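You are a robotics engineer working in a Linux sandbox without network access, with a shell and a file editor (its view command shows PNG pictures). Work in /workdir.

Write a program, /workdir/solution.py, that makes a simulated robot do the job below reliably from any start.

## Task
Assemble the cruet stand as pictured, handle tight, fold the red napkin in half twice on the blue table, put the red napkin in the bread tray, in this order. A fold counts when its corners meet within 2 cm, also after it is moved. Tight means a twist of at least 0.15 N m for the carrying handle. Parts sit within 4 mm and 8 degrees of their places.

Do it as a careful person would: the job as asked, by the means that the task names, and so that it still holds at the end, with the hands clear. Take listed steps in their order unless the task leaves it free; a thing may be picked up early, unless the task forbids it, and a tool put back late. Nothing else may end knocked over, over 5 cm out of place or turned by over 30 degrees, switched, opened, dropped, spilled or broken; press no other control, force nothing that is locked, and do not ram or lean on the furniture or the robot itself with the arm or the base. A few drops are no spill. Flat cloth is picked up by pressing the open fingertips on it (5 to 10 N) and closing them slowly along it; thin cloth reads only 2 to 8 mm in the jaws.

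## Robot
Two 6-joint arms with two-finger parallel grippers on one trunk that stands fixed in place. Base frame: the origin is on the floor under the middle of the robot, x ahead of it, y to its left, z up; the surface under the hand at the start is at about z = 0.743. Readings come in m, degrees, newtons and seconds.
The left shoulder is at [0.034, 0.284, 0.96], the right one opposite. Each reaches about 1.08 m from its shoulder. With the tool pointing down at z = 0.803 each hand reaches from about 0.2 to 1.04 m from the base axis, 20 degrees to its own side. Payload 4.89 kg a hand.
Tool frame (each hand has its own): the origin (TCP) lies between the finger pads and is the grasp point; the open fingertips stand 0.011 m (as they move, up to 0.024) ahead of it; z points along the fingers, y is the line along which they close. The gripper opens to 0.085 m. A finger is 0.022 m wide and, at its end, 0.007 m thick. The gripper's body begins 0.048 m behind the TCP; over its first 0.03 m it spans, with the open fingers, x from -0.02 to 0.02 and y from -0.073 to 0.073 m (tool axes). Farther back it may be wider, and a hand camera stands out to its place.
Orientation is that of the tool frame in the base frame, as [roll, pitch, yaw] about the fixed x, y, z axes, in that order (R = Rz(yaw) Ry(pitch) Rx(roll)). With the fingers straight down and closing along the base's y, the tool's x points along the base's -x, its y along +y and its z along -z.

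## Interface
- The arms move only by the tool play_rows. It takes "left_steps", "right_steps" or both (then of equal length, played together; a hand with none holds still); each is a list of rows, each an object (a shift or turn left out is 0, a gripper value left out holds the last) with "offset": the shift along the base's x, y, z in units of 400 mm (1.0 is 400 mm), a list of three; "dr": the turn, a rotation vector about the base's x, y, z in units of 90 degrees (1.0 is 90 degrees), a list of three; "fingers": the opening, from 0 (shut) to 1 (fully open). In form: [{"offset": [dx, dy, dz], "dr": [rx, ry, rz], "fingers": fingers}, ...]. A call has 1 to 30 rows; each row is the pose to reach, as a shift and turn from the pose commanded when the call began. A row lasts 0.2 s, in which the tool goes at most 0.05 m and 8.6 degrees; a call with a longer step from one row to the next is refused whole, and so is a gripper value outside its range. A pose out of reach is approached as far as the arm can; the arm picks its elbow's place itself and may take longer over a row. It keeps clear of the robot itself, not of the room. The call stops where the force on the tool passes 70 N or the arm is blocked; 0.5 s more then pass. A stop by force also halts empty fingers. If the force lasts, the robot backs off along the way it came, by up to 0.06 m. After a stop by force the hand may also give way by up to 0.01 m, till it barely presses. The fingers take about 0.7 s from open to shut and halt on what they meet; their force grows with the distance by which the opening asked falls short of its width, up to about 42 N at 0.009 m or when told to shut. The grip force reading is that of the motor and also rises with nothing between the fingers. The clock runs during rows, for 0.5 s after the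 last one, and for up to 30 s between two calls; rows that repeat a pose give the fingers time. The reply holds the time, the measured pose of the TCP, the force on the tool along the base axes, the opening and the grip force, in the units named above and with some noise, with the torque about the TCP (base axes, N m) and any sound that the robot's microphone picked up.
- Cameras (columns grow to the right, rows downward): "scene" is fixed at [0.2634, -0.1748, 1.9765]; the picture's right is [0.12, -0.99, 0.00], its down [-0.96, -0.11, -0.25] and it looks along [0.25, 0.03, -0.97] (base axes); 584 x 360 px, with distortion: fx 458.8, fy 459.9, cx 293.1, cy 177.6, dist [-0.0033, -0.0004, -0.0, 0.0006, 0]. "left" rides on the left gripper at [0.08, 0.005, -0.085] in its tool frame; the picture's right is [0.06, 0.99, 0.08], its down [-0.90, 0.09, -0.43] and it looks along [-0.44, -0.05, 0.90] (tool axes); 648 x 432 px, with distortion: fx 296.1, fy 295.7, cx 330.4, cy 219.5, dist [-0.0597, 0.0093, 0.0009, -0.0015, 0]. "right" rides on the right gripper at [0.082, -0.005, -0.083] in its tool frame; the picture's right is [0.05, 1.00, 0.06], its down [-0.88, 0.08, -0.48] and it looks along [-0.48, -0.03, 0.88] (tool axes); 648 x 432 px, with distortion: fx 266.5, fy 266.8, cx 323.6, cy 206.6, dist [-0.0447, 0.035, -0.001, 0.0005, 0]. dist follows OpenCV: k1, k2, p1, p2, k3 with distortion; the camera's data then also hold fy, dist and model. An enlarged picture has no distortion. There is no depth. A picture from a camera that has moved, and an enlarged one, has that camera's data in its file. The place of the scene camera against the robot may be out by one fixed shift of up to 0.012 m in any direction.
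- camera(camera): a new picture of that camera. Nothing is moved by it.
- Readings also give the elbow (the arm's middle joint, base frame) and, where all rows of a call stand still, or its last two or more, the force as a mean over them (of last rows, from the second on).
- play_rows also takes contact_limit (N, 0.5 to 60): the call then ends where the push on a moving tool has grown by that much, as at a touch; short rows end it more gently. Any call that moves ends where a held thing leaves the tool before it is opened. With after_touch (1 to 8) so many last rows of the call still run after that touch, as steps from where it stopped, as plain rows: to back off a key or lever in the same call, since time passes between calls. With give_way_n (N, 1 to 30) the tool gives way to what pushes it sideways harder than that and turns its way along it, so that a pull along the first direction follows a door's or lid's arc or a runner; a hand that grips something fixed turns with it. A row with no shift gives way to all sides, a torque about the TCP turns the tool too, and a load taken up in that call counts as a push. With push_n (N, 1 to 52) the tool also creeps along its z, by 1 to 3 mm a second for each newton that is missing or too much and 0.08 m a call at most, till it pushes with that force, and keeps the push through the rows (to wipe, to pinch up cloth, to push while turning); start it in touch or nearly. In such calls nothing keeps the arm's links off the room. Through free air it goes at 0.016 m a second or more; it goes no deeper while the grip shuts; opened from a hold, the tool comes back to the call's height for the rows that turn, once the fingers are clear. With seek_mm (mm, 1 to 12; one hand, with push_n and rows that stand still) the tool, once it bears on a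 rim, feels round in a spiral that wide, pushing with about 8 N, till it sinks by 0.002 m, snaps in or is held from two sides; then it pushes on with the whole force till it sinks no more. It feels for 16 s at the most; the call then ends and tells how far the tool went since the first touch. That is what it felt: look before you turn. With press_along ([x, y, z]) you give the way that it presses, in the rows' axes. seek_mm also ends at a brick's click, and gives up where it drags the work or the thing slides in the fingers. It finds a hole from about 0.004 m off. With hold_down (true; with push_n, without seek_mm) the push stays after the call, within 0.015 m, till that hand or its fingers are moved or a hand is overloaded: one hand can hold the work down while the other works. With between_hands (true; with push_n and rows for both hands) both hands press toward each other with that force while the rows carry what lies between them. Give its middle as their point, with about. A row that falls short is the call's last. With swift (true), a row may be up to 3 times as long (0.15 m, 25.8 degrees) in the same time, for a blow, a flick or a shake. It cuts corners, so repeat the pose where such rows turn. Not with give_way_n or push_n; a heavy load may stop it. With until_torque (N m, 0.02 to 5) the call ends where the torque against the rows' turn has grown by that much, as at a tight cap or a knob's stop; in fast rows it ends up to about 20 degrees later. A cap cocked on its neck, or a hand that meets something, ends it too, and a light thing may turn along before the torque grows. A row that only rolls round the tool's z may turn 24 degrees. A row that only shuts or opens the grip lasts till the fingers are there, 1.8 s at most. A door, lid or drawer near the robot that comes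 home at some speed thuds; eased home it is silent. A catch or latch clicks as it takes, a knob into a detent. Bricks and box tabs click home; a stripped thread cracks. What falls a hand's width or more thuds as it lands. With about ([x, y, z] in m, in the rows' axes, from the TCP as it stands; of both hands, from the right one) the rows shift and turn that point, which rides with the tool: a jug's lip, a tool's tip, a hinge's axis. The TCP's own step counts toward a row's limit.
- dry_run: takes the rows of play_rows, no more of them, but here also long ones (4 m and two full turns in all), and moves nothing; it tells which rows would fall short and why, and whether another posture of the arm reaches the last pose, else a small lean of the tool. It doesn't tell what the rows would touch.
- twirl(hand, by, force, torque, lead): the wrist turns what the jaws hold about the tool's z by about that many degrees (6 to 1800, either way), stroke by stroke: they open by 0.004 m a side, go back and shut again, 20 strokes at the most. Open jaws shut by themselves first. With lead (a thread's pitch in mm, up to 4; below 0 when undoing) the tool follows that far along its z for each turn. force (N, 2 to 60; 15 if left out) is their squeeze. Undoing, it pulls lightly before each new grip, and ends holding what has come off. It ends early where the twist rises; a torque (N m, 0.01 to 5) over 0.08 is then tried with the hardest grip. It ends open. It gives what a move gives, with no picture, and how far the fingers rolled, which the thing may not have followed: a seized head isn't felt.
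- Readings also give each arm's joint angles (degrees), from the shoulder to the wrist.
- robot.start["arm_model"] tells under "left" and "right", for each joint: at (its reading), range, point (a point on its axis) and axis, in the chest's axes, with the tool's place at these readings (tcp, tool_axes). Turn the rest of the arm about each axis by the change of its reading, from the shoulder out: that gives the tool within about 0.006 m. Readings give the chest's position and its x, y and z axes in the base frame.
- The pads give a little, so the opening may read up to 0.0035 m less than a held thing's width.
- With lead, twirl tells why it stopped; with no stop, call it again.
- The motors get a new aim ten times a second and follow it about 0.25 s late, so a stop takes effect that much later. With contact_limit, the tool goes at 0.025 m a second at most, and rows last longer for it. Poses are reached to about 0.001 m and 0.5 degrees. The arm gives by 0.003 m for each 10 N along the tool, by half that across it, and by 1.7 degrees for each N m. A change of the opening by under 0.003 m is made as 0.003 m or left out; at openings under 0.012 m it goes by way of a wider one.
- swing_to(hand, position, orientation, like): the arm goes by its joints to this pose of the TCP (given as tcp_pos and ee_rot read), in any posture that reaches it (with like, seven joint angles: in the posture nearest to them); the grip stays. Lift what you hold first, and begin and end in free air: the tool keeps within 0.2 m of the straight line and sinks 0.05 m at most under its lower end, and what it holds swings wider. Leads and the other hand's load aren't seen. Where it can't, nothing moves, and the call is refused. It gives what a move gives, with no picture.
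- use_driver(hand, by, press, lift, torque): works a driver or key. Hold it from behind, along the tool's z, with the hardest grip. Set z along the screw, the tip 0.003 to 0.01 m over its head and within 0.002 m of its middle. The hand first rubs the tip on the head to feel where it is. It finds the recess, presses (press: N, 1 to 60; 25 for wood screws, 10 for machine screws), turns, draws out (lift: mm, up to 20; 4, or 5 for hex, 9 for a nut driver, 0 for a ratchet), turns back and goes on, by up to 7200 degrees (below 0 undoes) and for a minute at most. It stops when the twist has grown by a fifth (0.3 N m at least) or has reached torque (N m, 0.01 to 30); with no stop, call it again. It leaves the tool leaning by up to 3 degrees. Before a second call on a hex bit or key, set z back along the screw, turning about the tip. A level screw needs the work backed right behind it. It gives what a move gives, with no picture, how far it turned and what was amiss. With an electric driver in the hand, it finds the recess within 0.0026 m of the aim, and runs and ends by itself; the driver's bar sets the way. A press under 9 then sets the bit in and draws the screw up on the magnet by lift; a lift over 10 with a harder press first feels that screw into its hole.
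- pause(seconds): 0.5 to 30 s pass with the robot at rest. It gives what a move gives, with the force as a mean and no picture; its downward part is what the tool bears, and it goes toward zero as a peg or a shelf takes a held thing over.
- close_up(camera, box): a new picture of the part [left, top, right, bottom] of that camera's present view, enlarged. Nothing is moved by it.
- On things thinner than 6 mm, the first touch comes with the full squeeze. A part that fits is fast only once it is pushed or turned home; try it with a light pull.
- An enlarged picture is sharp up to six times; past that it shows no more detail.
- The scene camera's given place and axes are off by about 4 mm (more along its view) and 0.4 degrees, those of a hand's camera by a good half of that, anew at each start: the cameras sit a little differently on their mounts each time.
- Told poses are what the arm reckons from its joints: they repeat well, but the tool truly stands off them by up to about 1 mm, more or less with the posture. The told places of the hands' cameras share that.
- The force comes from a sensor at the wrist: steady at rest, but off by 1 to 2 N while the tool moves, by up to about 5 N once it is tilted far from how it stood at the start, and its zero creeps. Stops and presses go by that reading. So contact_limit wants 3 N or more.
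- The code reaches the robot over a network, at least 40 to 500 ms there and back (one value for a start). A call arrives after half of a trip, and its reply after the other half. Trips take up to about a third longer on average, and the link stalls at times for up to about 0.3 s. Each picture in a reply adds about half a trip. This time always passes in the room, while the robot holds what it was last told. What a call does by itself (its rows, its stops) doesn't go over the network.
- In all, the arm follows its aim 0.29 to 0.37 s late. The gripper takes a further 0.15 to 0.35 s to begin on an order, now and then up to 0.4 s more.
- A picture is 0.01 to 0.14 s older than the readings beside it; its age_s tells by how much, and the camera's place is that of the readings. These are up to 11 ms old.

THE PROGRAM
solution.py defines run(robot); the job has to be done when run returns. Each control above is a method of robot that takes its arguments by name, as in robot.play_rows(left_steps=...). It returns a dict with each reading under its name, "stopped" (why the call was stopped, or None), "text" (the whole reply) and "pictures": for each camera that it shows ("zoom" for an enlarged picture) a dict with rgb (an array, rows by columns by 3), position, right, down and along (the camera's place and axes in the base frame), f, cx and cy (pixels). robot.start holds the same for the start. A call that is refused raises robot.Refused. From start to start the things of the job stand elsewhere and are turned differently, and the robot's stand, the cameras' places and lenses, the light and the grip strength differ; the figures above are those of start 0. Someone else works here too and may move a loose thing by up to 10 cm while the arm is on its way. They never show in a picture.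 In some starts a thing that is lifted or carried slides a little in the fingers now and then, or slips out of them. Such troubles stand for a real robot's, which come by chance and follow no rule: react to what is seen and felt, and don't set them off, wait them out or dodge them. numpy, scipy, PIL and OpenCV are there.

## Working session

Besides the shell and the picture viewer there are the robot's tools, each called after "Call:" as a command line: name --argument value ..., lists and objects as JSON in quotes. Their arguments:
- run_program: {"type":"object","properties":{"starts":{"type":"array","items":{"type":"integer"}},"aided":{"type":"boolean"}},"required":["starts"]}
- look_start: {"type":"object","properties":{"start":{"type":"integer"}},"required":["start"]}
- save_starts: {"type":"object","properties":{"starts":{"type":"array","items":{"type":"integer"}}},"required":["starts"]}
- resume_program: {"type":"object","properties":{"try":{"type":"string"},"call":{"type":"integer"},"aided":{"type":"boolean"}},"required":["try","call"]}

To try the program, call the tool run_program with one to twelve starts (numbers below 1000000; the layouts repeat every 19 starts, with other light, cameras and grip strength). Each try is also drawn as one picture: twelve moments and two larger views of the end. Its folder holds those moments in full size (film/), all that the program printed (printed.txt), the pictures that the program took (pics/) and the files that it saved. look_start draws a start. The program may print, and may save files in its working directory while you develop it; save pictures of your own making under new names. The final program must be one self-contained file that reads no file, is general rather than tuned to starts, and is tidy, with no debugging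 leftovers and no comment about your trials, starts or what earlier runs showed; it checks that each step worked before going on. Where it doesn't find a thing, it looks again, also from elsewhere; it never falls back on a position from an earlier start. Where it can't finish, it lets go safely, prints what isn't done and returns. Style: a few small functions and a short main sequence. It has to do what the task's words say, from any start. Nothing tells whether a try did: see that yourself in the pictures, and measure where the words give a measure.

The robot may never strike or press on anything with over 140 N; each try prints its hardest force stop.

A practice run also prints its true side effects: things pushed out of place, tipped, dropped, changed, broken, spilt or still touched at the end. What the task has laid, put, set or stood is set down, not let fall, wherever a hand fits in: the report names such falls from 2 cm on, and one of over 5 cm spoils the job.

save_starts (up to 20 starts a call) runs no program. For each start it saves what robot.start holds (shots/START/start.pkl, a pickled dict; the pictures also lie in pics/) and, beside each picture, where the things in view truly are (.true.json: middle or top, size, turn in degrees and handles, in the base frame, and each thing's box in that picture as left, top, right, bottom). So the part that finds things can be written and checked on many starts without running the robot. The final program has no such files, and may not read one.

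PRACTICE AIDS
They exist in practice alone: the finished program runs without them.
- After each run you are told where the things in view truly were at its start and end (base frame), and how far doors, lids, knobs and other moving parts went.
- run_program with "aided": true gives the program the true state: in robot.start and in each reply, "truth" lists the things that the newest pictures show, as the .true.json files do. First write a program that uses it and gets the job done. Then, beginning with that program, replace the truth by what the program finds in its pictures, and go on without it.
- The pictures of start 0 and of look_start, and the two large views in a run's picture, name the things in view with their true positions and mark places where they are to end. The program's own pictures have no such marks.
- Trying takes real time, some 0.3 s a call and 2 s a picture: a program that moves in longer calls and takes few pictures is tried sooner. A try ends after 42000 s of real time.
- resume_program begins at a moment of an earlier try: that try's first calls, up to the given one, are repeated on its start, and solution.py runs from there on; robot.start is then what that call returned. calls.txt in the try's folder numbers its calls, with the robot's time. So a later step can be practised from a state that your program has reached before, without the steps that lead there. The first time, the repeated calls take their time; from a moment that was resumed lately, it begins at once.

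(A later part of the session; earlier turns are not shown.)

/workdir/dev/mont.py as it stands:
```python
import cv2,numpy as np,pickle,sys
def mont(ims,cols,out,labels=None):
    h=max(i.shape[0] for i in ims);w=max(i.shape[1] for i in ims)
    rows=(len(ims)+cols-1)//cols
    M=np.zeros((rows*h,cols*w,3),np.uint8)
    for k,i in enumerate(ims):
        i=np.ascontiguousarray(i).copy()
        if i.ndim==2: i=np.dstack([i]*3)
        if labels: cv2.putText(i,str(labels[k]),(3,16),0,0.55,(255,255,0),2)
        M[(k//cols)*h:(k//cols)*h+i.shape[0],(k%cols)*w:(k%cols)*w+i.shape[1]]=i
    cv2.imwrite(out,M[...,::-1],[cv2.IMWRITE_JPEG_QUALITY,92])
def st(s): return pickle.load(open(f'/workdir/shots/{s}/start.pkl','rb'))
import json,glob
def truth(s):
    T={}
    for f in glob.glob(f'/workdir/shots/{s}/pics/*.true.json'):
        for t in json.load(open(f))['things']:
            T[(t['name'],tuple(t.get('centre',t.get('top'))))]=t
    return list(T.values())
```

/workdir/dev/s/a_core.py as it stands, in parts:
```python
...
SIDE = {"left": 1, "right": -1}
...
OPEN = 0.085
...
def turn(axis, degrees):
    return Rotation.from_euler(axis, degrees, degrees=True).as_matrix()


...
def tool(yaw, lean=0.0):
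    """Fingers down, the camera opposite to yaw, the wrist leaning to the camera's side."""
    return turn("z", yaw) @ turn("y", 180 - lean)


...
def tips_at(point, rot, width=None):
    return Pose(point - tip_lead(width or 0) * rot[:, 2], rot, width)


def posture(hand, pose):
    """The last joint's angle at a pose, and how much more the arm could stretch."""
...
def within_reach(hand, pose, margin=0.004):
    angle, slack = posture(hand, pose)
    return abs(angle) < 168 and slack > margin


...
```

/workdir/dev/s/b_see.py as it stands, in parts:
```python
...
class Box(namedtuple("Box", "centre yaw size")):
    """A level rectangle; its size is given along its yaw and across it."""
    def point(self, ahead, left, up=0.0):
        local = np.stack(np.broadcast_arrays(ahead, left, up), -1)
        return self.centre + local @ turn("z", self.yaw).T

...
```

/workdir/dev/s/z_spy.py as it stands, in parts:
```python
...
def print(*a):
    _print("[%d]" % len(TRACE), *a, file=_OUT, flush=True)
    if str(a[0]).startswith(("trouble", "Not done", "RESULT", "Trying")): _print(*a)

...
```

```bash
cd /workdir; cat dev/s/e_fit.py; cat dev/s/z_spy.py dev/s/y_state.py dev/state.py dev/lg.py dev/ed.py
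```

```text
# ---------------------------------------------------------------- assembling the kit

def hand_points(width):
    """Points on the outside of the hand, its camera and the wrist, in the tool frame."""
    def plate(x, y, z):
        xs, ys = (np.linspace(*ends, int(np.ptp(ends) / 0.012) + 2) for ends in (x, y))
        return np.stack(np.meshgrid(xs, np.r_[ys, -ys], z), -1).reshape(-1, 3)

    half = width / 2
    return np.vstack([plate((-0.011, 0.011), (half, half + 0.008), [0.024, 0.005]),
                      plate((-0.014, 0.014), (half, half + 0.017), [-0.014]),
                      plate((-0.02, 0.02), (half, half + 0.03), [-0.03]),
                      plate((-0.02, 0.02), (0, 0.068), [-0.05]),
                      plate((0.04, 0.115), (0, 0.03), [-0.062]),
                      *(ring(-back * UP, 0.04 + 0.02 * (back > 0.2), 16)
                        for back in np.arange(0.078, 0.3, 0.02))])


def placed(pose, points):
    return pose.pos + points @ pose.rot.T


def raised(pose, by, width=None):
    return Pose(pose.pos + by * UP, pose.rot, width)


def room(kit, pose, points, part):
    """The room round the hand at a pose, counted up to 15 mm; less where it was blocked before."""
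    if not (within_reach(HAND, pose) and within_reach(HAND, raised(pose, 0.06))):
        return -1
    blocked = sum(span(pose.pos - other.pos) < 0.02 and np.sum(pose.rot * other.rot) > 2.8
                  for other in kit.blocked)
    over_table = placed(pose, points[points[:, 2] < -0.04])[:, 2].min() - kit.z - 0.005
    return min(kit.clearance(placed(pose, points), part), over_table, 0.015) - 0.03 * blocked


def holds(rig, width):
    return abs(rig.width(HAND) + 0.001 - width) < 0.005


def take(kit, part, pose, width):
    """Come down on a part and grip it; gives the part as it lies in the tool frame."""
    rig = kit.rig
    rise(rig, HAND, kit.z + 0.2)
    rig.go(HAND, Pose(at_height(pose.pos, kit.z + 0.2), pose.rot, width + 0.014))
    if not (rig.go(HAND, raised(pose, 0.05)) and rig.go(HAND, pose, contact_limit=5)):
        kit.blocked.append(pose)
        raise Failed(f"the way to the {part.name} is blocked")
    now = rig.pose(HAND)
    rig.grip([HAND], width + 0.006, width + 0.001, width - 0.004, 0)
    if not holds(rig, width):
        release(rig, max(width, rig.width(HAND)), 0.05)
        raise Failed(f"the {part.name} is not in the fingers")
    return part._replace(foot=(part.foot - now.pos) @ now.rot * [1, 0, 1], axis=part.axis @ now.rot)


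def release(rig, width, lift):
    rig.grip([HAND], rig.width(HAND) + 0.003, width + 0.012)
    rig.shift(HAND, lift * UP, step=0.015)


def free_pose(kit, part, held, lean):
    """The pose, at this lean, that puts the held part on the table with the most room round it."""
    points = hand_points(kit.rig.width(HAND) + 0.02)
    spine = held.foot + np.linspace(0, held.shape.levels[-1], 9)[:, None] * held.axis
    height = kit.z + span(tool(0, lean) @ held.axis) * held.shape.radii.max()
    spots, ways = kit.grid[::8, ::8].reshape(-1, 1, 3), []
    for yaw in range(-150, 151, 15):
        rot = tool(yaw, lean)
        ground = spots + (spine - held.foot) @ rot.T * [1, 1, 0]
        free = np.min([kit.napkin.outside(ground) + 0.01, -kit.table.outside(ground) - 0.05,
                       (ground - kit.napkin.centre)[..., 1]], (0, 2))
        free = np.minimum(free, kit.clearance(ground, part)) - 0.02 * (rot @ held.axis)[1]
        for i in np.argsort(-free)[:12]:
            pose = Pose(at_height(spots[i, 0], height) - rot @ held.foot, rot)
            ways.append((free[i] + 3 * room(kit, pose, points, part) - 1e-5 * abs(yaw), pose))
    return max(ways, key=lambda way: way[0])[1]


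def set_aside(kit, part, held, lean):
    """Set the held part down on a free spot; gives where its waist then is."""
    rig, pose, high = kit.rig, free_pose(kit, part, held, lean), kit.z + 0.25
    width = rig.width(HAND)
    rise(rig, HAND, high)
    rig.go(HAND, pose._replace(pos=at_height(pose.pos, high)), raised(pose, 0.04), step=0.025)
    require(holds(rig, width), f"the {part.name} slipped out of the fingers")
    rig.go(HAND, raised(pose, -0.008), contact_limit=4, step=0.003)
    release(rig, max(width, part.shape.width), 0.06)
    return placed(pose, waist_of(held))


def stand_up(kit, part):
    """Turn a fallen part a quarter toward upright, or if it is hemmed in, lay it in the open."""
    shape, ways = part.shape, []
    tilt = min(np.degrees(np.arccos(part.axis[2])), 90)
    yaws = [heading(part.axis)] if span(part.axis) else range(0, 180, 30)
    grips = [(shape.waist, lean) for lean in range(-75, 50, 10)]
    grips += [(max(shape.waist / 2, 0.016), lean) for lean in range(-35, 40, 10)]
    for (along, lean), yaw, side in product(grips, yaws, (1, -1)):
        rot, middle = tool(yaw + 90 + 90 * side, lean), part.foot + along * part.axis
        width = 2 * np.interp(along, shape.levels, shape.radii)
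        depth = min((middle[2] - kit.z - 0.003 - 0.011 * span(rot[:, 2])) / -rot[2, 2], 0.01)
        pose, points = tips_at(middle + depth * rot[:, 2], rot), hand_points(width + 0.014)
        score, turned = room(kit, pose, points, part) + 0.02 * along, lean - side * tilt
        ways.append((score - 1e-5 * abs(lean), pose, width, lean))
        heights = (points - (part.foot - pose.pos) @ rot) @ tool(0, turned)[2]
        if heights.min() + shape.radii.max() * (part.axis[2] < 0) > 0.002:
            ways.append((score + 0.012 - 1e-5 * abs(turned), pose, width, turned))
    _, pose, width, lean = max(ways, key=lambda way: way[0])
    print("stand_up", part.name, _, width, np.degrees(np.arcsin(-pose.rot[2, 0])), lean)  # DEV
    return set_aside(kit, part, take(kit, part, pose, width), lean)


def locate(kit, name):
    """A fresh look at a loose part, which is stood up if it has fallen."""
    known = [part for part in kit.loose if part.name == name]
    require(known, f"the {name} is not found")
    part = max(known, key=lambda part: part.axis[2])
    spot = waist_of(part)
    for _ in range(5):
        share, seen = kit.examine(spot, name.split()[-1:])
        require(share > 0.58 and seen.name == name, f"the {name} is no longer where it was")
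        kit.loose, part = [seen if other is part else other for other in kit.loose], seen
        if part.axis[2] == 1:
            return part
        spot = stand_up(kit, part)
    raise Failed(f"the {name} does not stay upright")


def plan_grasp(kit, part, home):
    """Poses to take a standing part and to leave it at its home, with the most room."""
    points = hand_points(part.shape.width + 0.014)
    behind = points[points[:, 2] < 0.02]
    best, yaws = (-np.inf,), np.arange(-170, 180, 10)
    for lean in (0,) if part.name == "handle" else (0, 12, 24, -12):
        takes, leaves = ([tips_at(foot + part.shape.tips * UP, tool(yaw, lean)) for yaw in yaws]
                         for foot in (part.foot, home))
        first = np.array([room(kit, pose, points, part) for pose in takes])[:, None]
        second = np.array([room(kit, pose, behind, part) for pose in leaves])
        score = (first + second + np.minimum(first, second) - 2e-4 * abs(lean)
                 - 1e-5 * (abs(yaws - yaws[:, None]) + 0.3 * abs(yaws)))
        i, j = np.unravel_index(score.argmax(), score.shape)
        if score[i, j] > best[0]:
            best = score[i, j], takes[i], leaves[j]
            note = (part.name, lean, yaws[i], yaws[j], first[i], second[j])  # DEV
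    print(note)  # DEV
    return best[1:]


def carry(kit, part, start, end):
    """Bring a held part from one pose to another, clear of the things between them."""
    between, _ = blend(HAND, start, end)
    load = (ring(part.foot, part.shape.radii.max()) - start.pos) @ start.rot
    points = np.r_[hand_points(part.shape.width), load]
    way = np.vstack([placed(pose._replace(pos=at_height(pose.pos, 0)), points)
                     for pose in map(between, np.linspace(0, 1, 25))])
    for z in max(start.pos[2] + 0.04, end.pos[2]) + np.arange(0, 0.2, 0.01):
        if kit.clearance(way + z * UP, part) > 0.01:
            break
    print("carry", z - start.pos[2])  # DEV
    kit.rig.go(HAND, *(Pose(at_height(p.pos, z), p.rot) for p in (start, end)), step=0.025)
    require(holds(kit.rig, part.shape.width), f"the {part.name} slipped out of the fingers")
    return kit.rig.go(HAND, end)


def push(rig, force, rows=8, **options):
    rig.call("play_rows", **{HAND + "_steps": [{}] * rows}, push_n=force, press_along=[0, 0, -1],
             **options)


def insert(rig, held, home):
    """Lower a held part into its place, feeling for it if it lands on the rim."""
    def short():
        return placed(rig.pose(HAND), held.foot) - home

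    depth = held.shape.entry - held.shape.home
    for height in (depth + 0.004, -0.001):
        rig.shift(HAND, height * UP - short(), contact_limit=5, step=0.004)
    print("short", short(), rig.state["left_contact_force"])  # DEV
    if short()[2] > depth / 2:
        push(rig, 10, 5, seek_mm=5)
        print("seek", short(), rig.state["left_contact_force"], rig.state["stopped"])  # DEV
    if short()[2] < depth - 0.003:
        push(rig, 6)
    print("pushed", short(), rig.state["left_contact_force"], rig.heard)  # DEV
    return "snap" in rig.heard or -0.007 < short()[2] < depth - 0.003


def screw_tight(rig, width):
    """Turn the handle in long strokes, bearing down so that the stand stays put."""
    for _ in range(9):
        start = rig.pose(HAND)
        joint = posture(HAND, start)[0]
        rows = [{"dr": [0, 0, -angle / 90]} for angle in range(0, 300, 10) if joint + angle < 150]
        reply = rig.call("play_rows", **{HAND + "_steps": rows or [{}]}, push_n=18, until_torque=0.22)
        print("stroke", posture(HAND, rig.pose(HAND))[0] - joint, reply["left_moment"], reply["stopped"])  # DEV
        if "torque" in str(reply["stopped"]) and posture(HAND, rig.pose(HAND))[0] < joint + 35:
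            return True
        rig.grip([HAND], width + 0.014)
        rig.go(HAND, Pose(start.pos, turn("z", joint + 150) @ start.rot))
        rig.grip([HAND], width + 0.003, 0)
        require(holds(rig, width), "the handle is not in the fingers")
    return False


def seated(kit, name, home):
    """The part, if a look from above shows it in its place."""
    kind = name.split()[-1]
    view = look_down(kit.rig, HAND, at_height(home, kit.z + 0.09), 0.24, 0.04)
    share, part = kit.standing(view, kind, home, 0.006)
    print("seated", name, part.name, share, part.foot - home)  # DEV
    right = part.name == name and part.axis[2] == 1 and span(part.foot - home) < 0.004
    return part if share > 0.58 and right else None


def put_home(kit, part, home):
    """Take a part, put it in its place and let go; if it won't go there, set it aside."""
    rig, shape = kit.rig, part.shape
    start, end = plan_grasp(kit, part, home)
    held, rig.heard = take(kit, part, start, shape.width), ""
    if not (carry(kit, part, start, raised(end, shape.entry - shape.home + 0.02))
            and insert(rig, held, home)
            and (part.name != "handle" or screw_tight(rig, shape.width))):
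        set_aside(kit, part, held, np.degrees(np.arcsin(-start.rot[2, 0])))
        raise Failed(f"the {part.name} does not go home")
    release(rig, shape.width, shape.levels[-1] - shape.tips + 0.025)
    kit.loose = [other for other in kit.loose if other is not part]


def fit_part(kit, name, attempt):
    """Put a part in the stand and see that it sits there."""
    if attempt or kit.stand is None:
        kit.survey(0.01 * (attempt // 2))
    shape = kit.shape(name.split()[-1])
    home = kit.place(name, shape.home)
    put_home(kit, attempt and seated(kit, name, home) or locate(kit, name), home)
    kit.measure_stand(kit.stand)
    require(seated(kit, name, kit.place(name, shape.home)), f"the {name} is not in its place")
    kit.fitted.append((name, shape))


def press_cork(rig, top):
    """Press on a cork with the shut fingertips; tells whether it is felt at its full depth."""
    poses = [tips_at(top + 0.01 * UP, tool(heading(top - SHOULDER[HAND]), lean), 0)
             for lean in (0, 12, 24)]
    pose = max(poses, key=lambda pose: within_reach(HAND, raised(pose, 0.05)))
    require(rig.go(HAND, raised(pose, 0.05, 0)) and rig.go(HAND, pose, contact_limit=8),
            "the way to the cork is blocked")
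    push(rig, 8, 5)
    if rig.tips(HAND)[2] > top[2] - 0.006:
        push(rig, 10 if "snap" in rig.heard else 52, 12)
    proud = rig.tips(HAND)[2] - top[2]
    print("cork", proud, rig.heard)  # DEV
    rig.go(HAND, raised(pose, 0.05), step=0.01)
    return -0.005 < proud < (0.005 if "snap" in rig.heard else 0.002)


def fit_cork(kit, socket, attempt):
    """Put a cork in a cruet, unless it has one, and press it home."""
    if attempt:
        kit.survey(0.01 * (attempt // 2))
    shape, kit.rig.heard = kit.shape("cork"), ""
    home = kit.place(socket, shape.home)
    cruet = seated(kit, socket, kit.place(socket, kit.shape("cruet").home))
    if cruet:
        home = at_height(cruet.foot, home[2])
        put_home(kit, locate(kit, "cork"), home)
    rise(kit.rig, HAND, kit.z + 0.2)
    require(press_cork(kit.rig, home + shape.levels[-1] * UP), f"the {socket} is not corked")
    kit.fitted.append((socket, shape))


def assemble(kit):
    for name in ORDER[:-2]:
        persist(kit.rig, partial(fit_part, kit, name), 6)
    for name in NAMES["cruet"]:
        persist(kit.rig, partial(fit_cork, kit, name), 6)


# ---- development only
import pickle, sys, traceback
np.set_printoptions(precision=4, suppress=True, linewidth=200, legacy='1.25')
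LOG = []; TR = {}; TRACE = []
_call = Rig.call; _look = Rig.look
def _who():
    f = sys._getframe(2); n = []
    while f and f.f_code.co_name not in ("run", "<module>"): n.append(f.f_code.co_name); f = f.f_back
    return "/".join(x for x in n[::-1] if not x.startswith(("<", "_")) and x not in ("go", "move", "look", "call", "shift"))
def _note(r):
    new = {}
    for t in r.get("truth") or []: new.setdefault(t["name"], []).append({k: v for k, v in t.items() if k != "box"})
    TR.update(new)
def _c(self, name, **k):
    r = _call(self, name, **k); _note(r)
    extra = [l[:300] for l in r["text"].split("\n") if l and not l.startswith(("left_", "right_", "chest", "t:", "left joints", "right joints", "picture"))]
    TRACE.append(dict(name=name, who=_who(), opts={a: b for a, b in k.items() if not a.endswith("_steps")}, hands=[a[:-6] for a in k if a.endswith("_steps")], extra=extra, truth=dict(TR), state={a: b for a, b in self.state.items() if a not in ("pictures", "truth", "text", "arm_model")}))
    return r
def _l(self, hand, *a, **k):
    v = _look(self, hand, *a, **k); p = dict(v.picture); p["rgb"] = cv2.imencode(".png", p["rgb"])[1]
    LOG.append(dict(tag=getattr(self, "tag", "") or _who(), cam=hand, pic=p, rot=v.rot, pos=self.pose(hand).pos, mount=self.mount[hand].copy(), truth=dict(TR), call=len(TRACE), args=a))
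    return v
Rig.call = _c; Rig.look = _l
_run = run
def run(robot):
    _note(robot.start)
    try: _run(robot)
    except Exception as e: print(traceback.format_exc()); _print("CRASH", repr(e)[:150])
    finally: pickle.dump(dict(log=LOG, trace=TRACE), open("log2.pkl", "wb"))

_OUT = open("out.txt", "w"); _print = print
def print(*a):
    _print("[%d]" % len(TRACE), *a, file=_OUT, flush=True)
    if str(a[0]).startswith(("trouble", "Not done", "RESULT", "Trying")): _print(*a)

def show(tag, frame, rig):
    if "red napkin" not in TR: return
    C = np.array(TR["red napkin"][0]["own_corners"]); mm = lambda x: str(np.round(x * 1000).astype(int).tolist()).replace(" ", "")
    if tag == "flat":
        t = TR["blue table"][0]; yaw = wrap(t["yaw"] + 90, 180)
        print("true edge", mm(frame.local(np.array(t["top"]) - (t["size"][1] / 2 + 0.009) * towards(yaw))), yaw - frame.yaw, C.tolist())
    print(tag, mm(frame.local(C)), "max", mm(np.linalg.norm(C[:, None] - C, axis=2).max()), *([] if "RES" in tag else ["tip", mm(frame.local(rig.tips("right")))]))
    if SNAP and tag not in ("flat",): snap(rig, tag)

SNAP = False
def snap(rig, tag, hands=()):
    if not hasattr(rig, "scene"): rig.scene = View(rig.call("camera", camera="scene")["pictures"]["scene"], np.eye(3), np.zeros(6))
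    v = rig.scene; c = np.array(TR["red napkin"][0]["centre"]); u, w = v.pixels(c + 0.17 * np.r_[v.axes, -v.axes]); H, W = v.picture["rgb"].shape[:2]
    box = np.clip([u.min(), w.min(), u.max(), w.max()], 0, [W, H] * 2).astype(int).tolist()
    p = dict(rig.call("close_up", camera="scene", box=box)["pictures"]["zoom"]); p["rgb"] = cv2.imencode(".png", p["rgb"])[1]
    LOG.append(dict(tag="snap " + tag, cam="scene", pic=p, rot=np.eye(3), mount=np.zeros(6), truth=dict(TR), call=len(TRACE)))
    rig.tag = "snap " + tag
    for h in hands: rig.look(h)
    rig.tag = ""

STATE = {(0.686, 0.08, 0.749): {'start': 2, 'left': [-0.00039, 0.00052, 0.00249, -0.00226, 0.0012, 0.00316], 'right': [0.003, -0.00024, 0.00037, -0.00135, -0.00224, 0.00016]}, (0.825, -0.15, 0.732): {'start': 9, 'left': [-0.00093, -0.00018, -0.0002, 2e-05, -0.00152, -0.00294], 'right': [0.00015, -0.00046, 0.00383, -0.00319, -0.00117, -0.00317]}}
def resumed(robot):
    rig = Rig(robot); rig.call("camera", camera="scene"); t = TR["blue table"][0]; s = STATE[tuple(t["top"])]
    rig.mount = {h: np.array(s[h]) for h in SIDE}; yaw = wrap(t["yaw"] + 90, 180); rig.number = s["start"]
    table = Box(np.array(t["top"]), yaw, np.sort(t["size"][:2]) + 0.02)
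    edge = Box(table.point(-table.size[0] / 2, 0), yaw, None)
    return rig, table, edge._replace(centre=edge.point(0, -edge.centre[1]))
"""python dev/state.py RUNS -> dev/s/y_state.py with the mounts of those tries, keyed by the true table top"""
from lg import *
S={}
for d in runs(sys.argv[1]):
    L=load(d)['log']; key=tuple(L[-1]['truth']['blue table'][0]['top'])
    S[key]=dict(start=int(d.split('start')[-1]),**{h:np.round([l for l in L if l['cam']==h][-1]['mount'],5).tolist() for h in SIDE})
open('/workdir/dev/s/y_state.py','w').write('''
STATE = %r
def resumed(robot):
    rig = Rig(robot); rig.call("camera", camera="scene"); t = TR["blue table"][0]; s = STATE[tuple(t["top"])]
    rig.mount = {h: np.array(s[h]) for h in SIDE}; yaw = wrap(t["yaw"] + 90, 180); rig.number = s["start"]
    table = Box(np.array(t["top"]), yaw, np.sort(t["size"][:2]) + 0.02)
    edge = Box(table.point(-table.size[0] / 2, 0), yaw, None)
    return rig, table, edge._replace(centre=edge.point(0, -edge.centre[1]))
'''%S)
import sys;sys.path.insert(0,'/workdir/dev');sys.path.insert(0,'/workdir/dev/s')
from mont import *
np.set_printoptions(precision=4, suppress=True, linewidth=200, legacy='1.25')
for _f in sorted(glob.glob('/workdir/dev/s/[a-w]_*.py')): exec(compile(open(_f).read(),_f,'exec'))
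def runs(pat): return [d for p in pat.split(',') for d in sorted(glob.glob('/workdir/runs/%s*'%p))]
def load(d): return pickle.load(open(d+'/log2.pkl','rb'))
def view(l,mount=None):
    p=dict(l['pic']); p['rgb']=cv2.imdecode(p['rgb'],1); return View(p,l['rot'],l['mount'] if mount is None else mount)
def u8(a): return np.clip(np.nan_to_num(a*(255 if a.dtype==bool else 1)),0,255).astype(np.uint8)
def rs(a,s): return cv2.resize(u8(a),None,fx=s,fy=s,interpolation=cv2.INTER_AREA)
def fit(a,n): return rs(a,n/max(a.shape[:2]))
if __name__=='__main__':
    ims=[];lab=[]
    for d in runs(sys.argv[1]):
        for i,l in enumerate(load(d)['log']):
            tag=l['tag']
            if eval(sys.argv[4]): ims.append(fit(view(l).picture['rgb'],int(sys.argv[3]))); lab.append('%s:%d'%(d.split('start')[-1],i))
    mont(ims,int(sys.argv[2]),'/workdir/v/a.jpg',lab)
def sub(f,a,b):
    f='/workdir/dev/s/'+f; s=open(f).read(); assert s.count(a)==1,(f,a,s.count(a)); open(f,'w').write(s.replace(a,b))
def cut(f,a,b,new):
    f='/workdir/dev/s/'+f; s=open(f).read(); i=s.index(a); j=s.index(b,i) if b else len(s); open(f,'w').write(s[:i]+new+s[j:])
```

View /workdir/start0/pics/000_scene.png

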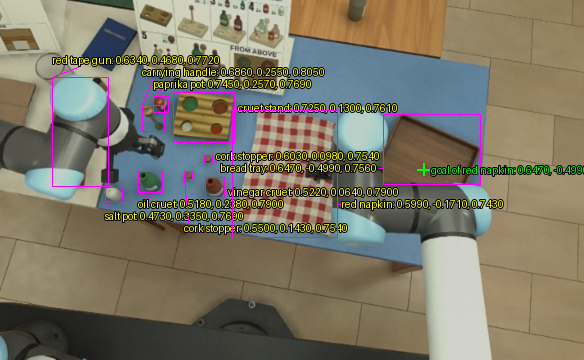

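```bash
cd /workdir; ls runs | tail -30; cat runs/034_start9/out.txt | cut -c1-220; cat runs/034_start2/out.txt | cut -c1-220; cat dev/s/x_dry.py
```

```text
027_start44
027_start49
027_start56
028_start39
028_start41
028_start42
028_start45
029_start39
029_start41
029_start42
029_start45
030_start38
030_start44
030_start46
030_start47
030_start48
030_start50
030_start51
030_start56
031_start38
031_start44
032_start38
032_start44
032_start56
033_start2
033_start9
034_start2
034_start9
035_start2
036_start2
[34] true edge [1,-134,-1] -0.08362251825990663 [[0.583, -0.005, 0.733], [0.571, -0.328, 0.733], [0.894, -0.346, 0.733], [0.906, -0.023, 0.733]]
[34] flat [[59,-2,0],[63,-325,0],[387,-327,0],[382,-3,0]] max 462 tip [47,5,178]
[37] filled 0.9933688527731994 [ 0.2287 -0.1644  0.    ] 0.9163774817400934
[40] filled 0.9909725705026812 [ 0.2272 -0.1639  0.    ] 0.9163774817400934
[40] corners [array([ 0.583 , -0.0014,  0.7326]), array([ 0.5704, -0.3328,  0.7326])] 0.3316683819051125 7.016709298534876e-15
[40] corners [array([ 0.9097, -0.0196,  0.7326]), array([ 0.8972, -0.3498,  0.7326])] 0.3304679846655178 7.016709298534876e-15
[45] lay True 0.002 0.0024
[49] RESULT f1 [[-25,-245,-11],[-20,-250,-5],[302,-246,1],[295,-239,0]] max 327
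[52] filled 0.987021521274848 [ 0.1472 -0.1702  0.    ] 2.0
[52] far [ 0.3072 -0.248   0.    ] [ 0.3085 -0.081   0.    ]
[52] rim [-0.    -0.252  0.   ]
[52] rim [-0.     -0.0896  0.    ]
[57] scoop right 180 0.002 [0.4, -1.1, -1.5] True
[60] scoop left 0 0.002 [0.3, -6.5, 1.7] True
[60] scooped [[-23,-238,18],[-12,-244,22],[279,-248,1],[273,-242,0]] max 303 tip [-16,-224,0]
[61] lead True
[62] apex [[199,-231,108],[186,-245,107],[278,-248,1],[272,-242,0]] max 140 tip [195,-224,86]
[62] far [ 0.2805 -0.2492  0.    ]
[63] lead True
[63] laid [[264,-241,35],[249,-248,37],[287,-244,1],[282,-239,0]] max 53 tip [259,-231,14]
[67] RESULT f2 [[278,-250,1],[268,-255,0],[287,-244,1],[282,-239,0]] max 22
[71] filled 0.9871895016403687 [ 0.2065 -0.1732  0.    ] 4.0
[71] square [array([ 0.2893, -0.2496,  0.    ]), array([ 0.2826, -0.0803,  0.    ]), array([ 0.1328, -0.2655,  0.    ]), array([ 0.1228, -0.0975,  0.    ])]
[75] slid [1.9, -0.4, 4.3] [ 0.0011 -0.0003  0.0131] None
[76] spun [[-25,-241,-4],[-28,-230,-3],[-20,-249,-3],[-14,-244,-3]] max 21 tip [55,-174,48]
[83] tray [ 0.2538 -0.4551  0.02  ] -0.6973311433945653 [0.228 0.228] 1.0
[85] filled 0.9786772677990604 [ 0.063  -0.1732  0.    ] 0.0
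[89] scoop right 180 0.0032 [0.0, 1.2, 5.4] True
[89] t scooped [[-24,-245,33],[-26,-234,19],[-16,-242,26],[-11,-238,19]] max 20 tip [-14,-224,6]
[92] carry True True
[96] RESULT tray [[-86,71,0],[-67,75,1],[-82,65,1],[-77,66,0]] max 20
[34] true edge [2,64,0] 0.0372496876226216 [[0.414, 0.189, 0.75], [0.454, -0.131, 0.75], [0.775, -0.097, 0.75], [0.735, 0.223, 0.75]]
[34] flat [[42,187,1],[66,-134,1],[388,-117,1],[364,205,1]] max 461 tip [56,-3,175]
[37] filled 0.9985434474299513 [0.2221 0.0349 0.    ] 3.0372496876226216
[40] filled 0.995794915319625 [0.2226 0.0354 0.    ] 3.0372496876226216
[40] corners [array([0.4135, 0.1935, 0.7491]), array([ 0.4545, -0.1358,  0.7491])] 0.33185917361301176 7.016709298534875e-15
[40] corners [array([0.7385, 0.2286, 0.7491]), array([ 0.7791, -0.1017,  0.7491])] 0.3327850490765606 7.016709298534875e-15
[45] lay True 0.002 0.002
[49] RESULT f1 [[-23,-64,-7],[-19,-67,-2],[303,-60,2],[297,-49,1]] max 326
[52] filled 0.9862890720639843 [0.1492 0.0149 0.    ] 2.0000000000000004
[52] far [ 0.309  -0.0622  0.    ] [0.309  0.1055 0.    ]
[52] rim [ 0.     -0.0694  0.    ]
[52] rim [-0.     0.094  0.   ]
[57] scoop right 0 0.002 [-2.1, -0.2, 6.5] True
[60] scoop left 0 0.002 [1.3, 0.4, -1.2] True
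[60] scooped [[-22,-57,20],[-12,-61,23],[293,-61,2],[288,-52,1]] max 315 tip [-16,-43,3]
[61] lead True
[62] apex [[198,-49,106],[189,-60,104],[287,-61,2],[284,-52,1]] max 142 tip [195,-41,84]
[62] far [ 0.2943 -0.06    0.    ]
[63] lead True
[63] laid [[278,-52,37],[264,-58,38],[290,-59,2],[287,-50,1]] max 44 tip [273,-43,15]
[66] RESULT f2 [[292,-63,16],[282,-72,24],[290,-60,2],[287,-51,1]] max 31
[69] filled 0.938447117637869 [0.2203 0.016  0.    ] 4.0
[69] square [array([ 0.2973, -0.0784,  0.    ]), array([0.2915, 0.1039, 0.    ]), array([ 0.1482, -0.0734,  0.    ]), array([0.1467, 0.0895, 0.    ])]
[73] slid [1.7, -0.4, 4.4] [0.0005 0.0001 0.0138] None
[74] spun [[-10,-59,13],[-15,-49,23],[-6,-53,2],[3,-50,1]] max 28 tip [72,16,49]
[81] tray [ 0.2328 -0.2728  0.02  ] 13.729810607337052 [0.2459 0.2459] 1.0
[83] filled 0.9529373580006492 [0.0785 0.014  0.    ] 0.0
[87] scoop right 0 0.002 [-1.0, 0.2, 3.4] True
[87] t scooped [[-4,-66,34],[-13,-52,28],[-4,-48,19],[3,-59,2]] max 33 tip [-15,-32,5]
[90] carry True True
[94] RESULT tray [[113,-40,16],[-77,58,17],[-70,54,1],[-3,6,1]] max 214

import re
def slanted(hand, yaw, lean, splay):
    return tool(yaw, lean) @ turn("x", SIDE[hand] * splay) @ turn("z", 90 * SIDE[hand])
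def run(robot):
    rig, table, edge = resumed(robot)
    def lt(h, x, y, th, ln, back, up, w):
        rot = slanted(h, 0, th, ln)
        return tips_at(np.array([x - 0.005 - back, y + 0.068 * SIDE[h], 0.735 + up]) + w / 2 * rot[:, 1] * np.sign(rot[2, 1]), rot, w)
    rig.move({h: [lt(h, 0.5, 0, 30, 20, 0, 0.2, OPEN)] for h in SIDE})
    print("RESULT", [(rig.pose(h).rot.round(2).tolist(), rig.state[h + "_joint angles"]) for h in SIDE])
    def test(P):
        t = robot.dry_run(**{h + "_steps": [rig.row(h, P[h])] for h in P})["text"]
        m = re.search(r"short by ([\d.]+)", t)
        return "   ." if not m else t[0] + ("b" if "body" in t else "j" if "joint " in t.split("short by")[0] else "o" if "other" in t.split("short by")[0] else "r") + "%02d" % min(99, round(float(m.group(1)) * 1000))
    for x, y in ((0.5, 0), (0.372, 0), (0.395, -0.05), (0.395, -0.145), (0.425, -0.17)):
        print("RESULT", x, y, " | ".join(" ".join(test({h: lt(h, x, y, th, ln, 0.035, -0.035, OPEN) for h in SIDE}) + test({h: lt(h, x, y, th, ln, 0, 0.004, 0) for h in SIDE}) for ln in (8, 13, 18)) for th in (30, 36, 42)))
```

```bash
cd /workdir; cat dev/t14.py; python dev/t14.py | cut -c1-200; cat runs/036_start2/printed.txt | cut -c1-250 | tail -6
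```

```text
from lg import *
print('s  edge_x tyaw | nap(u,v,yaw) | stand(u,v,yaw) right | tray(u,v,yaw,size) left near | others')
for s in range(19):
    T={}
    for t in truth(s): T.setdefault(t['name'],[]).append(t)
    t=T['blue table'][0]; yaw=wrap(t['yaw']+90,180); u=towards(yaw); e=np.array(t['top'])-(t['size'][1]/2+0.009)*u; v=np.cross(UP,u); e0=e-e[1]/v[1]*v; E=Box(e0,yaw,None)
    def bx(n):
        if n not in T: return Box(np.zeros(3),0,np.array([.1,.1]))
        t=T[n][0]; return Box(np.array(t['centre']),t['yaw'] if 'yaw' in t else heading(np.subtract(t['own_corners'][3],t['own_corners'][0])),np.array(t.get('size',[.323,.323])[:2]))
    def ext(b): return E.local(b.grid(0.005).reshape(-1,3))
    n=bx('red napkin'); st=bx(([k for k in T if 'stand' in k and 'leaflet' not in k]+[0])[0]); tr=bx('bread tray')
    f=lambda b:'%.3f %.3f %3d'%(*E.local(b.centre)[:2],wrap(b.yaw-yaw,90))
    tb=Box(np.array(t['top']),yaw,np.sort(t['size'][:2]))
    oth=[(k,np.round(E.local(np.array(x.get('centre',x.get('top'))))[:2],2).tolist()) for k in T for x in T[k] if tb.outside(np.array(x.get('centre',x.get('top'))))<0.02 and not any(w in k for w in ('table','napkin','tray','stand','cruet','pot','cork','handle','leaflet'))]
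    print('%2d %.3f %4.1f |'%(s,e0[0],yaw),f(n),'|',f(st),'%.3f |'%ext(st)[:,1].min(),f(tr),tr.size,'%.3f %.3f'%(ext(tr)[:,1].max(),ext(tr)[:,0].min()),'tbl %.2f'%E.local(e)[1],oth)
s  edge_x tyaw | nap(u,v,yaw) | stand(u,v,yaw) right | tray(u,v,yaw,size) left near | others
 0 0.412 -3.0 | 0.196 -0.161  -1 | 0.306 0.146   4 0.065 | 0.261 -0.486 -16 [0.242 0.242] -0.336 0.112 tbl -0.14 []
 1 0.546 -2.0 | 0.224 -0.097   0 | 0.304 0.219  -4 0.138 | -0.546 -0.019   2 [0.1 0.1] 0.033 -0.597 tbl -0.06 []
 2 0.383  3.0 | 0.218 0.032   3 | 0.323 0.354   4 0.266 | 0.231 -0.272  14 [0.242 0.242] -0.126 0.084 tbl 0.06 []
 3 0.453  1.0 | 0.227 -0.071   0 | 0.317 0.236  -4 0.153 | 0.285 -0.391  23 [0.223 0.223] -0.244 0.139 tbl -0.04 []
 4 0.445 -3.0 | 0.221 -0.125   0 | 0.308 0.194   1 0.107 | 0.206 -0.425 -13 [0.232 0.232] -0.286 0.068 tbl -0.08 []
 5 0.438  1.0 | 0.192 -0.094   4 | 0.315 0.200  -7 0.117 | 0.144 -0.400   2 [0.227 0.227] -0.282 0.026 tbl -0.07 []
 6 0.501  0.0 | 0.222 -0.110  -2 | 0.299 0.176  -1 0.090 | 0.185 -0.439  -1 [0.232 0.232] -0.321 0.068 tbl -0.11 []
 7 0.573 -1.0 | 0.226 -0.079   1 | 0.302 0.218  -4 0.125 | -0.573 -0.010   1 [0.1 0.1] 0.041 -0.624 tbl -0.04 []
 8 0.457  0.0 | 0.227 0.025   1 | 0.287 0.331  -8 0.248 | 0.206 -0.266   7 [0.239 0.239] -0.133 0.072 tbl 0.06 []
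 9 0.526 -3.0 | 0.226 -0.167   0 | 0.300 0.091  -2 0.013 | 0.253 -0.454  -1 [0.225 0.225] -0.340 0.139 tbl -0.13 []
10 0.453 -5.0 | 0.204 -0.189  -2 | 0.325 0.119  12 0.033 | -0.451 -0.039   5 [0.1 0.1] 0.015 -0.505 tbl -0.15 []
11 0.450  3.0 | 0.203 0.069  -6 | 0.293 0.409  -1 0.327 | 0.267 -0.232  -5 [0.225 0.225] -0.110 0.145 tbl 0.10 []
12 0.532 -1.0 | 0.201 -0.143   2 | 0.287 0.188   9 0.104 | 0.135 -0.432   0 [0.233 0.233] -0.315 0.019 tbl -0.11 []
13 0.470 -4.0 | 0.212 -0.032  -4 | 0.322 0.242  -2 0.161 | 0.162 -0.353  19 [0.224 0.224] -0.210 0.020 tbl 0.00 []
14 0.406  2.0 | 0.225 -0.056  -4 | 0.295 0.236  -9 0.150 | 0.278 -0.356   6 [0.225 0.225] -0.232 0.154 tbl -0.02 []
15 0.442  2.0 | 0.222 -0.055  -3 | 0.279 0.236  -7 0.148 | 0.230 -0.362  11 [0.219 0.219] -0.234 0.101 tbl -0.02 []
16 0.441 -4.0 | 0.227 -0.140   0 | 0.280 0.139   8 0.050 | 0.210 -0.472   8 [0.217 0.217] -0.350 0.088 tbl -0.10 []
17 0.500 -1.0 | 0.225 -0.047  -5 | 0.283 0.258 -44 0.158 | 0.230 -0.336  -3 [0.222 0.222] -0.219 0.114 tbl -0.01 []
18 0.572 -1.0 | 0.221 -0.045  -3 | 0.235 0.265  -3 0.187 | -0.572 -0.010   1 [0.1 0.1] 0.041 -0.622 tbl -0.01 []
RESULT [([[0.17, 0.87, 0.47], [0.94, 0.0, -0.34], [-0.3, 0.5, -0.81]], [19.4, 8.1, 0.0, 126.5, 168.9, 80.5, -72.8]), ([[0.17, -0.86, 0.47], [-0.94, 0.0, 0.34], [-0.3, -0.5, -0.81]], [19.2, 8.0, 0.0, 126.7, 169.3, 80.3, -73.1])]
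RESULT 0.5 0    .   .    .   .    .   . |    .   .    .   .    .   . |    .   .    .   .    .   .
RESULT 0.372 0    .   .    .   .    .   . |    .   .    .   . lb06   . | lb09   . lb19   . lb27lb07
RESULT 0.395 -0.05    .   .    .   .    .   . |    .   .    .   . rb04   . | lb07   . lb17   . lb23lb05
RESULT 0.395 -0.145    .rb06 rb18rb26 rb30rb42 | rb26rb21 rb39rb42 rb50rb56 | rb44rb39 lb12rb50 lb21lb03
RESULT 0.425 -0.17    .   . rb08rb08 rb19rb23 | rb21rb14 rb33rb28 rb43rb42 | rb41rb35 rb52rb46 rb61rb56
```

```bash
cd /workdir; cat > dev/t15.py <<'E'
from lg import *
def slanted(hand, yaw, lean, splay):
    return tool(yaw, lean) @ turn("x", SIDE[hand] * splay) @ turn("z", 90 * SIDE[hand])
L=[(0,.412,-3,-.161,.065),(1,.546,-2,-.097,.138),(2,.383,3,.032,.266),(3,.453,1,-.071,.153),(4,.445,-3,-.125,.107),(5,.438,1,-.094,.117),(6,.501,0,-.11,.09),(7,.573,-1,-.079,.125),(8,.457,0,.025,.248),(9,.526,-3,-.167,.013),(10,.453,-5,-.189,.033),(11,.45,3,.069,.327),(12,.532,-1,-.143,.104),(13,.47,-4,-.032,.161),(14,.406,2,-.056,.15),(15,.442,2,-.055,.148),(16,.441,-4,-.14,.05),(17,.5,-1,-.047,.158),(18,.572,-1,-.045,.187)]
for s,x,yaw,nv,sr in L:
    E=Box(np.array([x,0,0.74]),yaw,None); lane=min(sr-0.2,max(nv-0.05,0))
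    def lt(h,th,sp,back,up,w):
        rot=slanted(h,yaw,th,sp)
        return tips_at(E.point(-0.005-back,lane+0.068*SIDE[h],up)+w/2*rot[:,1]*np.sign(rot[2,1]),rot,w)
    o=['%d/%d'%(1000*posture('right',lt('right',30,sp,0.035,-0.035,OPEN))[1],1000*posture('right',lt('right',30,sp,0,0.004,0))[1]) for sp in (8,0,-8)]
    f=[min([l for l in range(-40,40,2) if within_reach(h,tips_at(E.point(0.29,lane+0.068*SIDE[h],0.03),slanted(h,yaw,l,sp)),0.01)]+[99]) for h,sp in (('left',8),('left',16),('right',8),('right',0))]
    print(s,x,'%.3f'%lane,o,f)
for x,y in ((0.395,-0.05),(0.395,-0.145),(0.425,-0.17)):
    E=Box(np.array([x,0,0.735]),0,None); lane=y; yaw=0
    print(x,y,[['%d/%d'%(1000*posture('right',lt('right',th,sp,0.035,-0.035,OPEN))[1],1000*posture('right',lt('right',th,sp,0,0.004,0))[1]) for sp in (8,13,18)] for th in (30,36,42)])
E
python dev/t15.py
```

```text
0 0.412 -0.135 ['637/654', '616/628', '591/600'] [-28, -34, -40, -40]
1 0.546 -0.062 ['478/490', '459/469', '437/445'] [-8, -12, -22, -18]
2 0.383 0.000 ['549/561', '526/535', '499/505'] [-40, -40, -40, -40]
3 0.453 -0.047 ['539/552', '518/528', '494/502'] [-32, -36, -36, -34]
4 0.445 -0.093 ['581/595', '559/570', '535/543'] [-26, -30, -40, -40]
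5 0.438 -0.083 ['575/589', '555/566', '532/540'] [-32, -36, -40, -40]
6 0.501 -0.110 ['542/556', '525/536', '504/513'] [-14, -20, -32, -28]
7 0.573 -0.075 ['461/474', '445/455', '424/433'] [-2, -6, -16, -14]
8 0.457 0.000 ['501/513', '479/488', '454/460'] [-34, -38, -34, -30]
9 0.526 -0.187 ['568/583', '553/566', '534/545'] [2, -4, -32, -30]
10 0.453 -0.167 ['630/646', '610/623', '586/596'] [-14, -20, -40, -40]
11 0.45 0.019 ['493/505', '471/480', '446/453'] [-40, -40, -30, -28]
12 0.532 -0.096 ['509/522', '492/503', '471/480'] [-10, -14, -26, -22]
13 0.47 -0.039 ['522/534', '499/508', '474/480'] [-24, -28, -38, -34]
14 0.406 -0.050 ['574/588', '552/563', '527/535'] [-40, -40, -40, -40]
15 0.442 -0.052 ['550/563', '529/540', '506/514'] [-34, -40, -38, -36]
16 0.441 -0.150 ['626/643', '606/619', '582/592'] [-20, -24, -40, -40]
17 0.5 -0.042 ['501/513', '481/491', '457/465'] [-20, -24, -28, -26]
18 0.572 -0.013 ['425/436', '406/415', '384/391'] [-8, -12, -12, -8]
0.395 -0.05 [['580/594', '592/609', '602/621'], ['584/598', '595/612', '605/623'], ['583/596', '594/609', '602/619']]
0.395 -0.145 [['651/670', '661/682', '670/693'], ['654/674', '664/686', '672/696'], ['651/669', '660/680', '668/689']]
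0.425 -0.17 [['641/660', '650/671', '657/679'], ['648/667', '657/678', '664/686'], ['647/665', '656/675', '663/683']]
```

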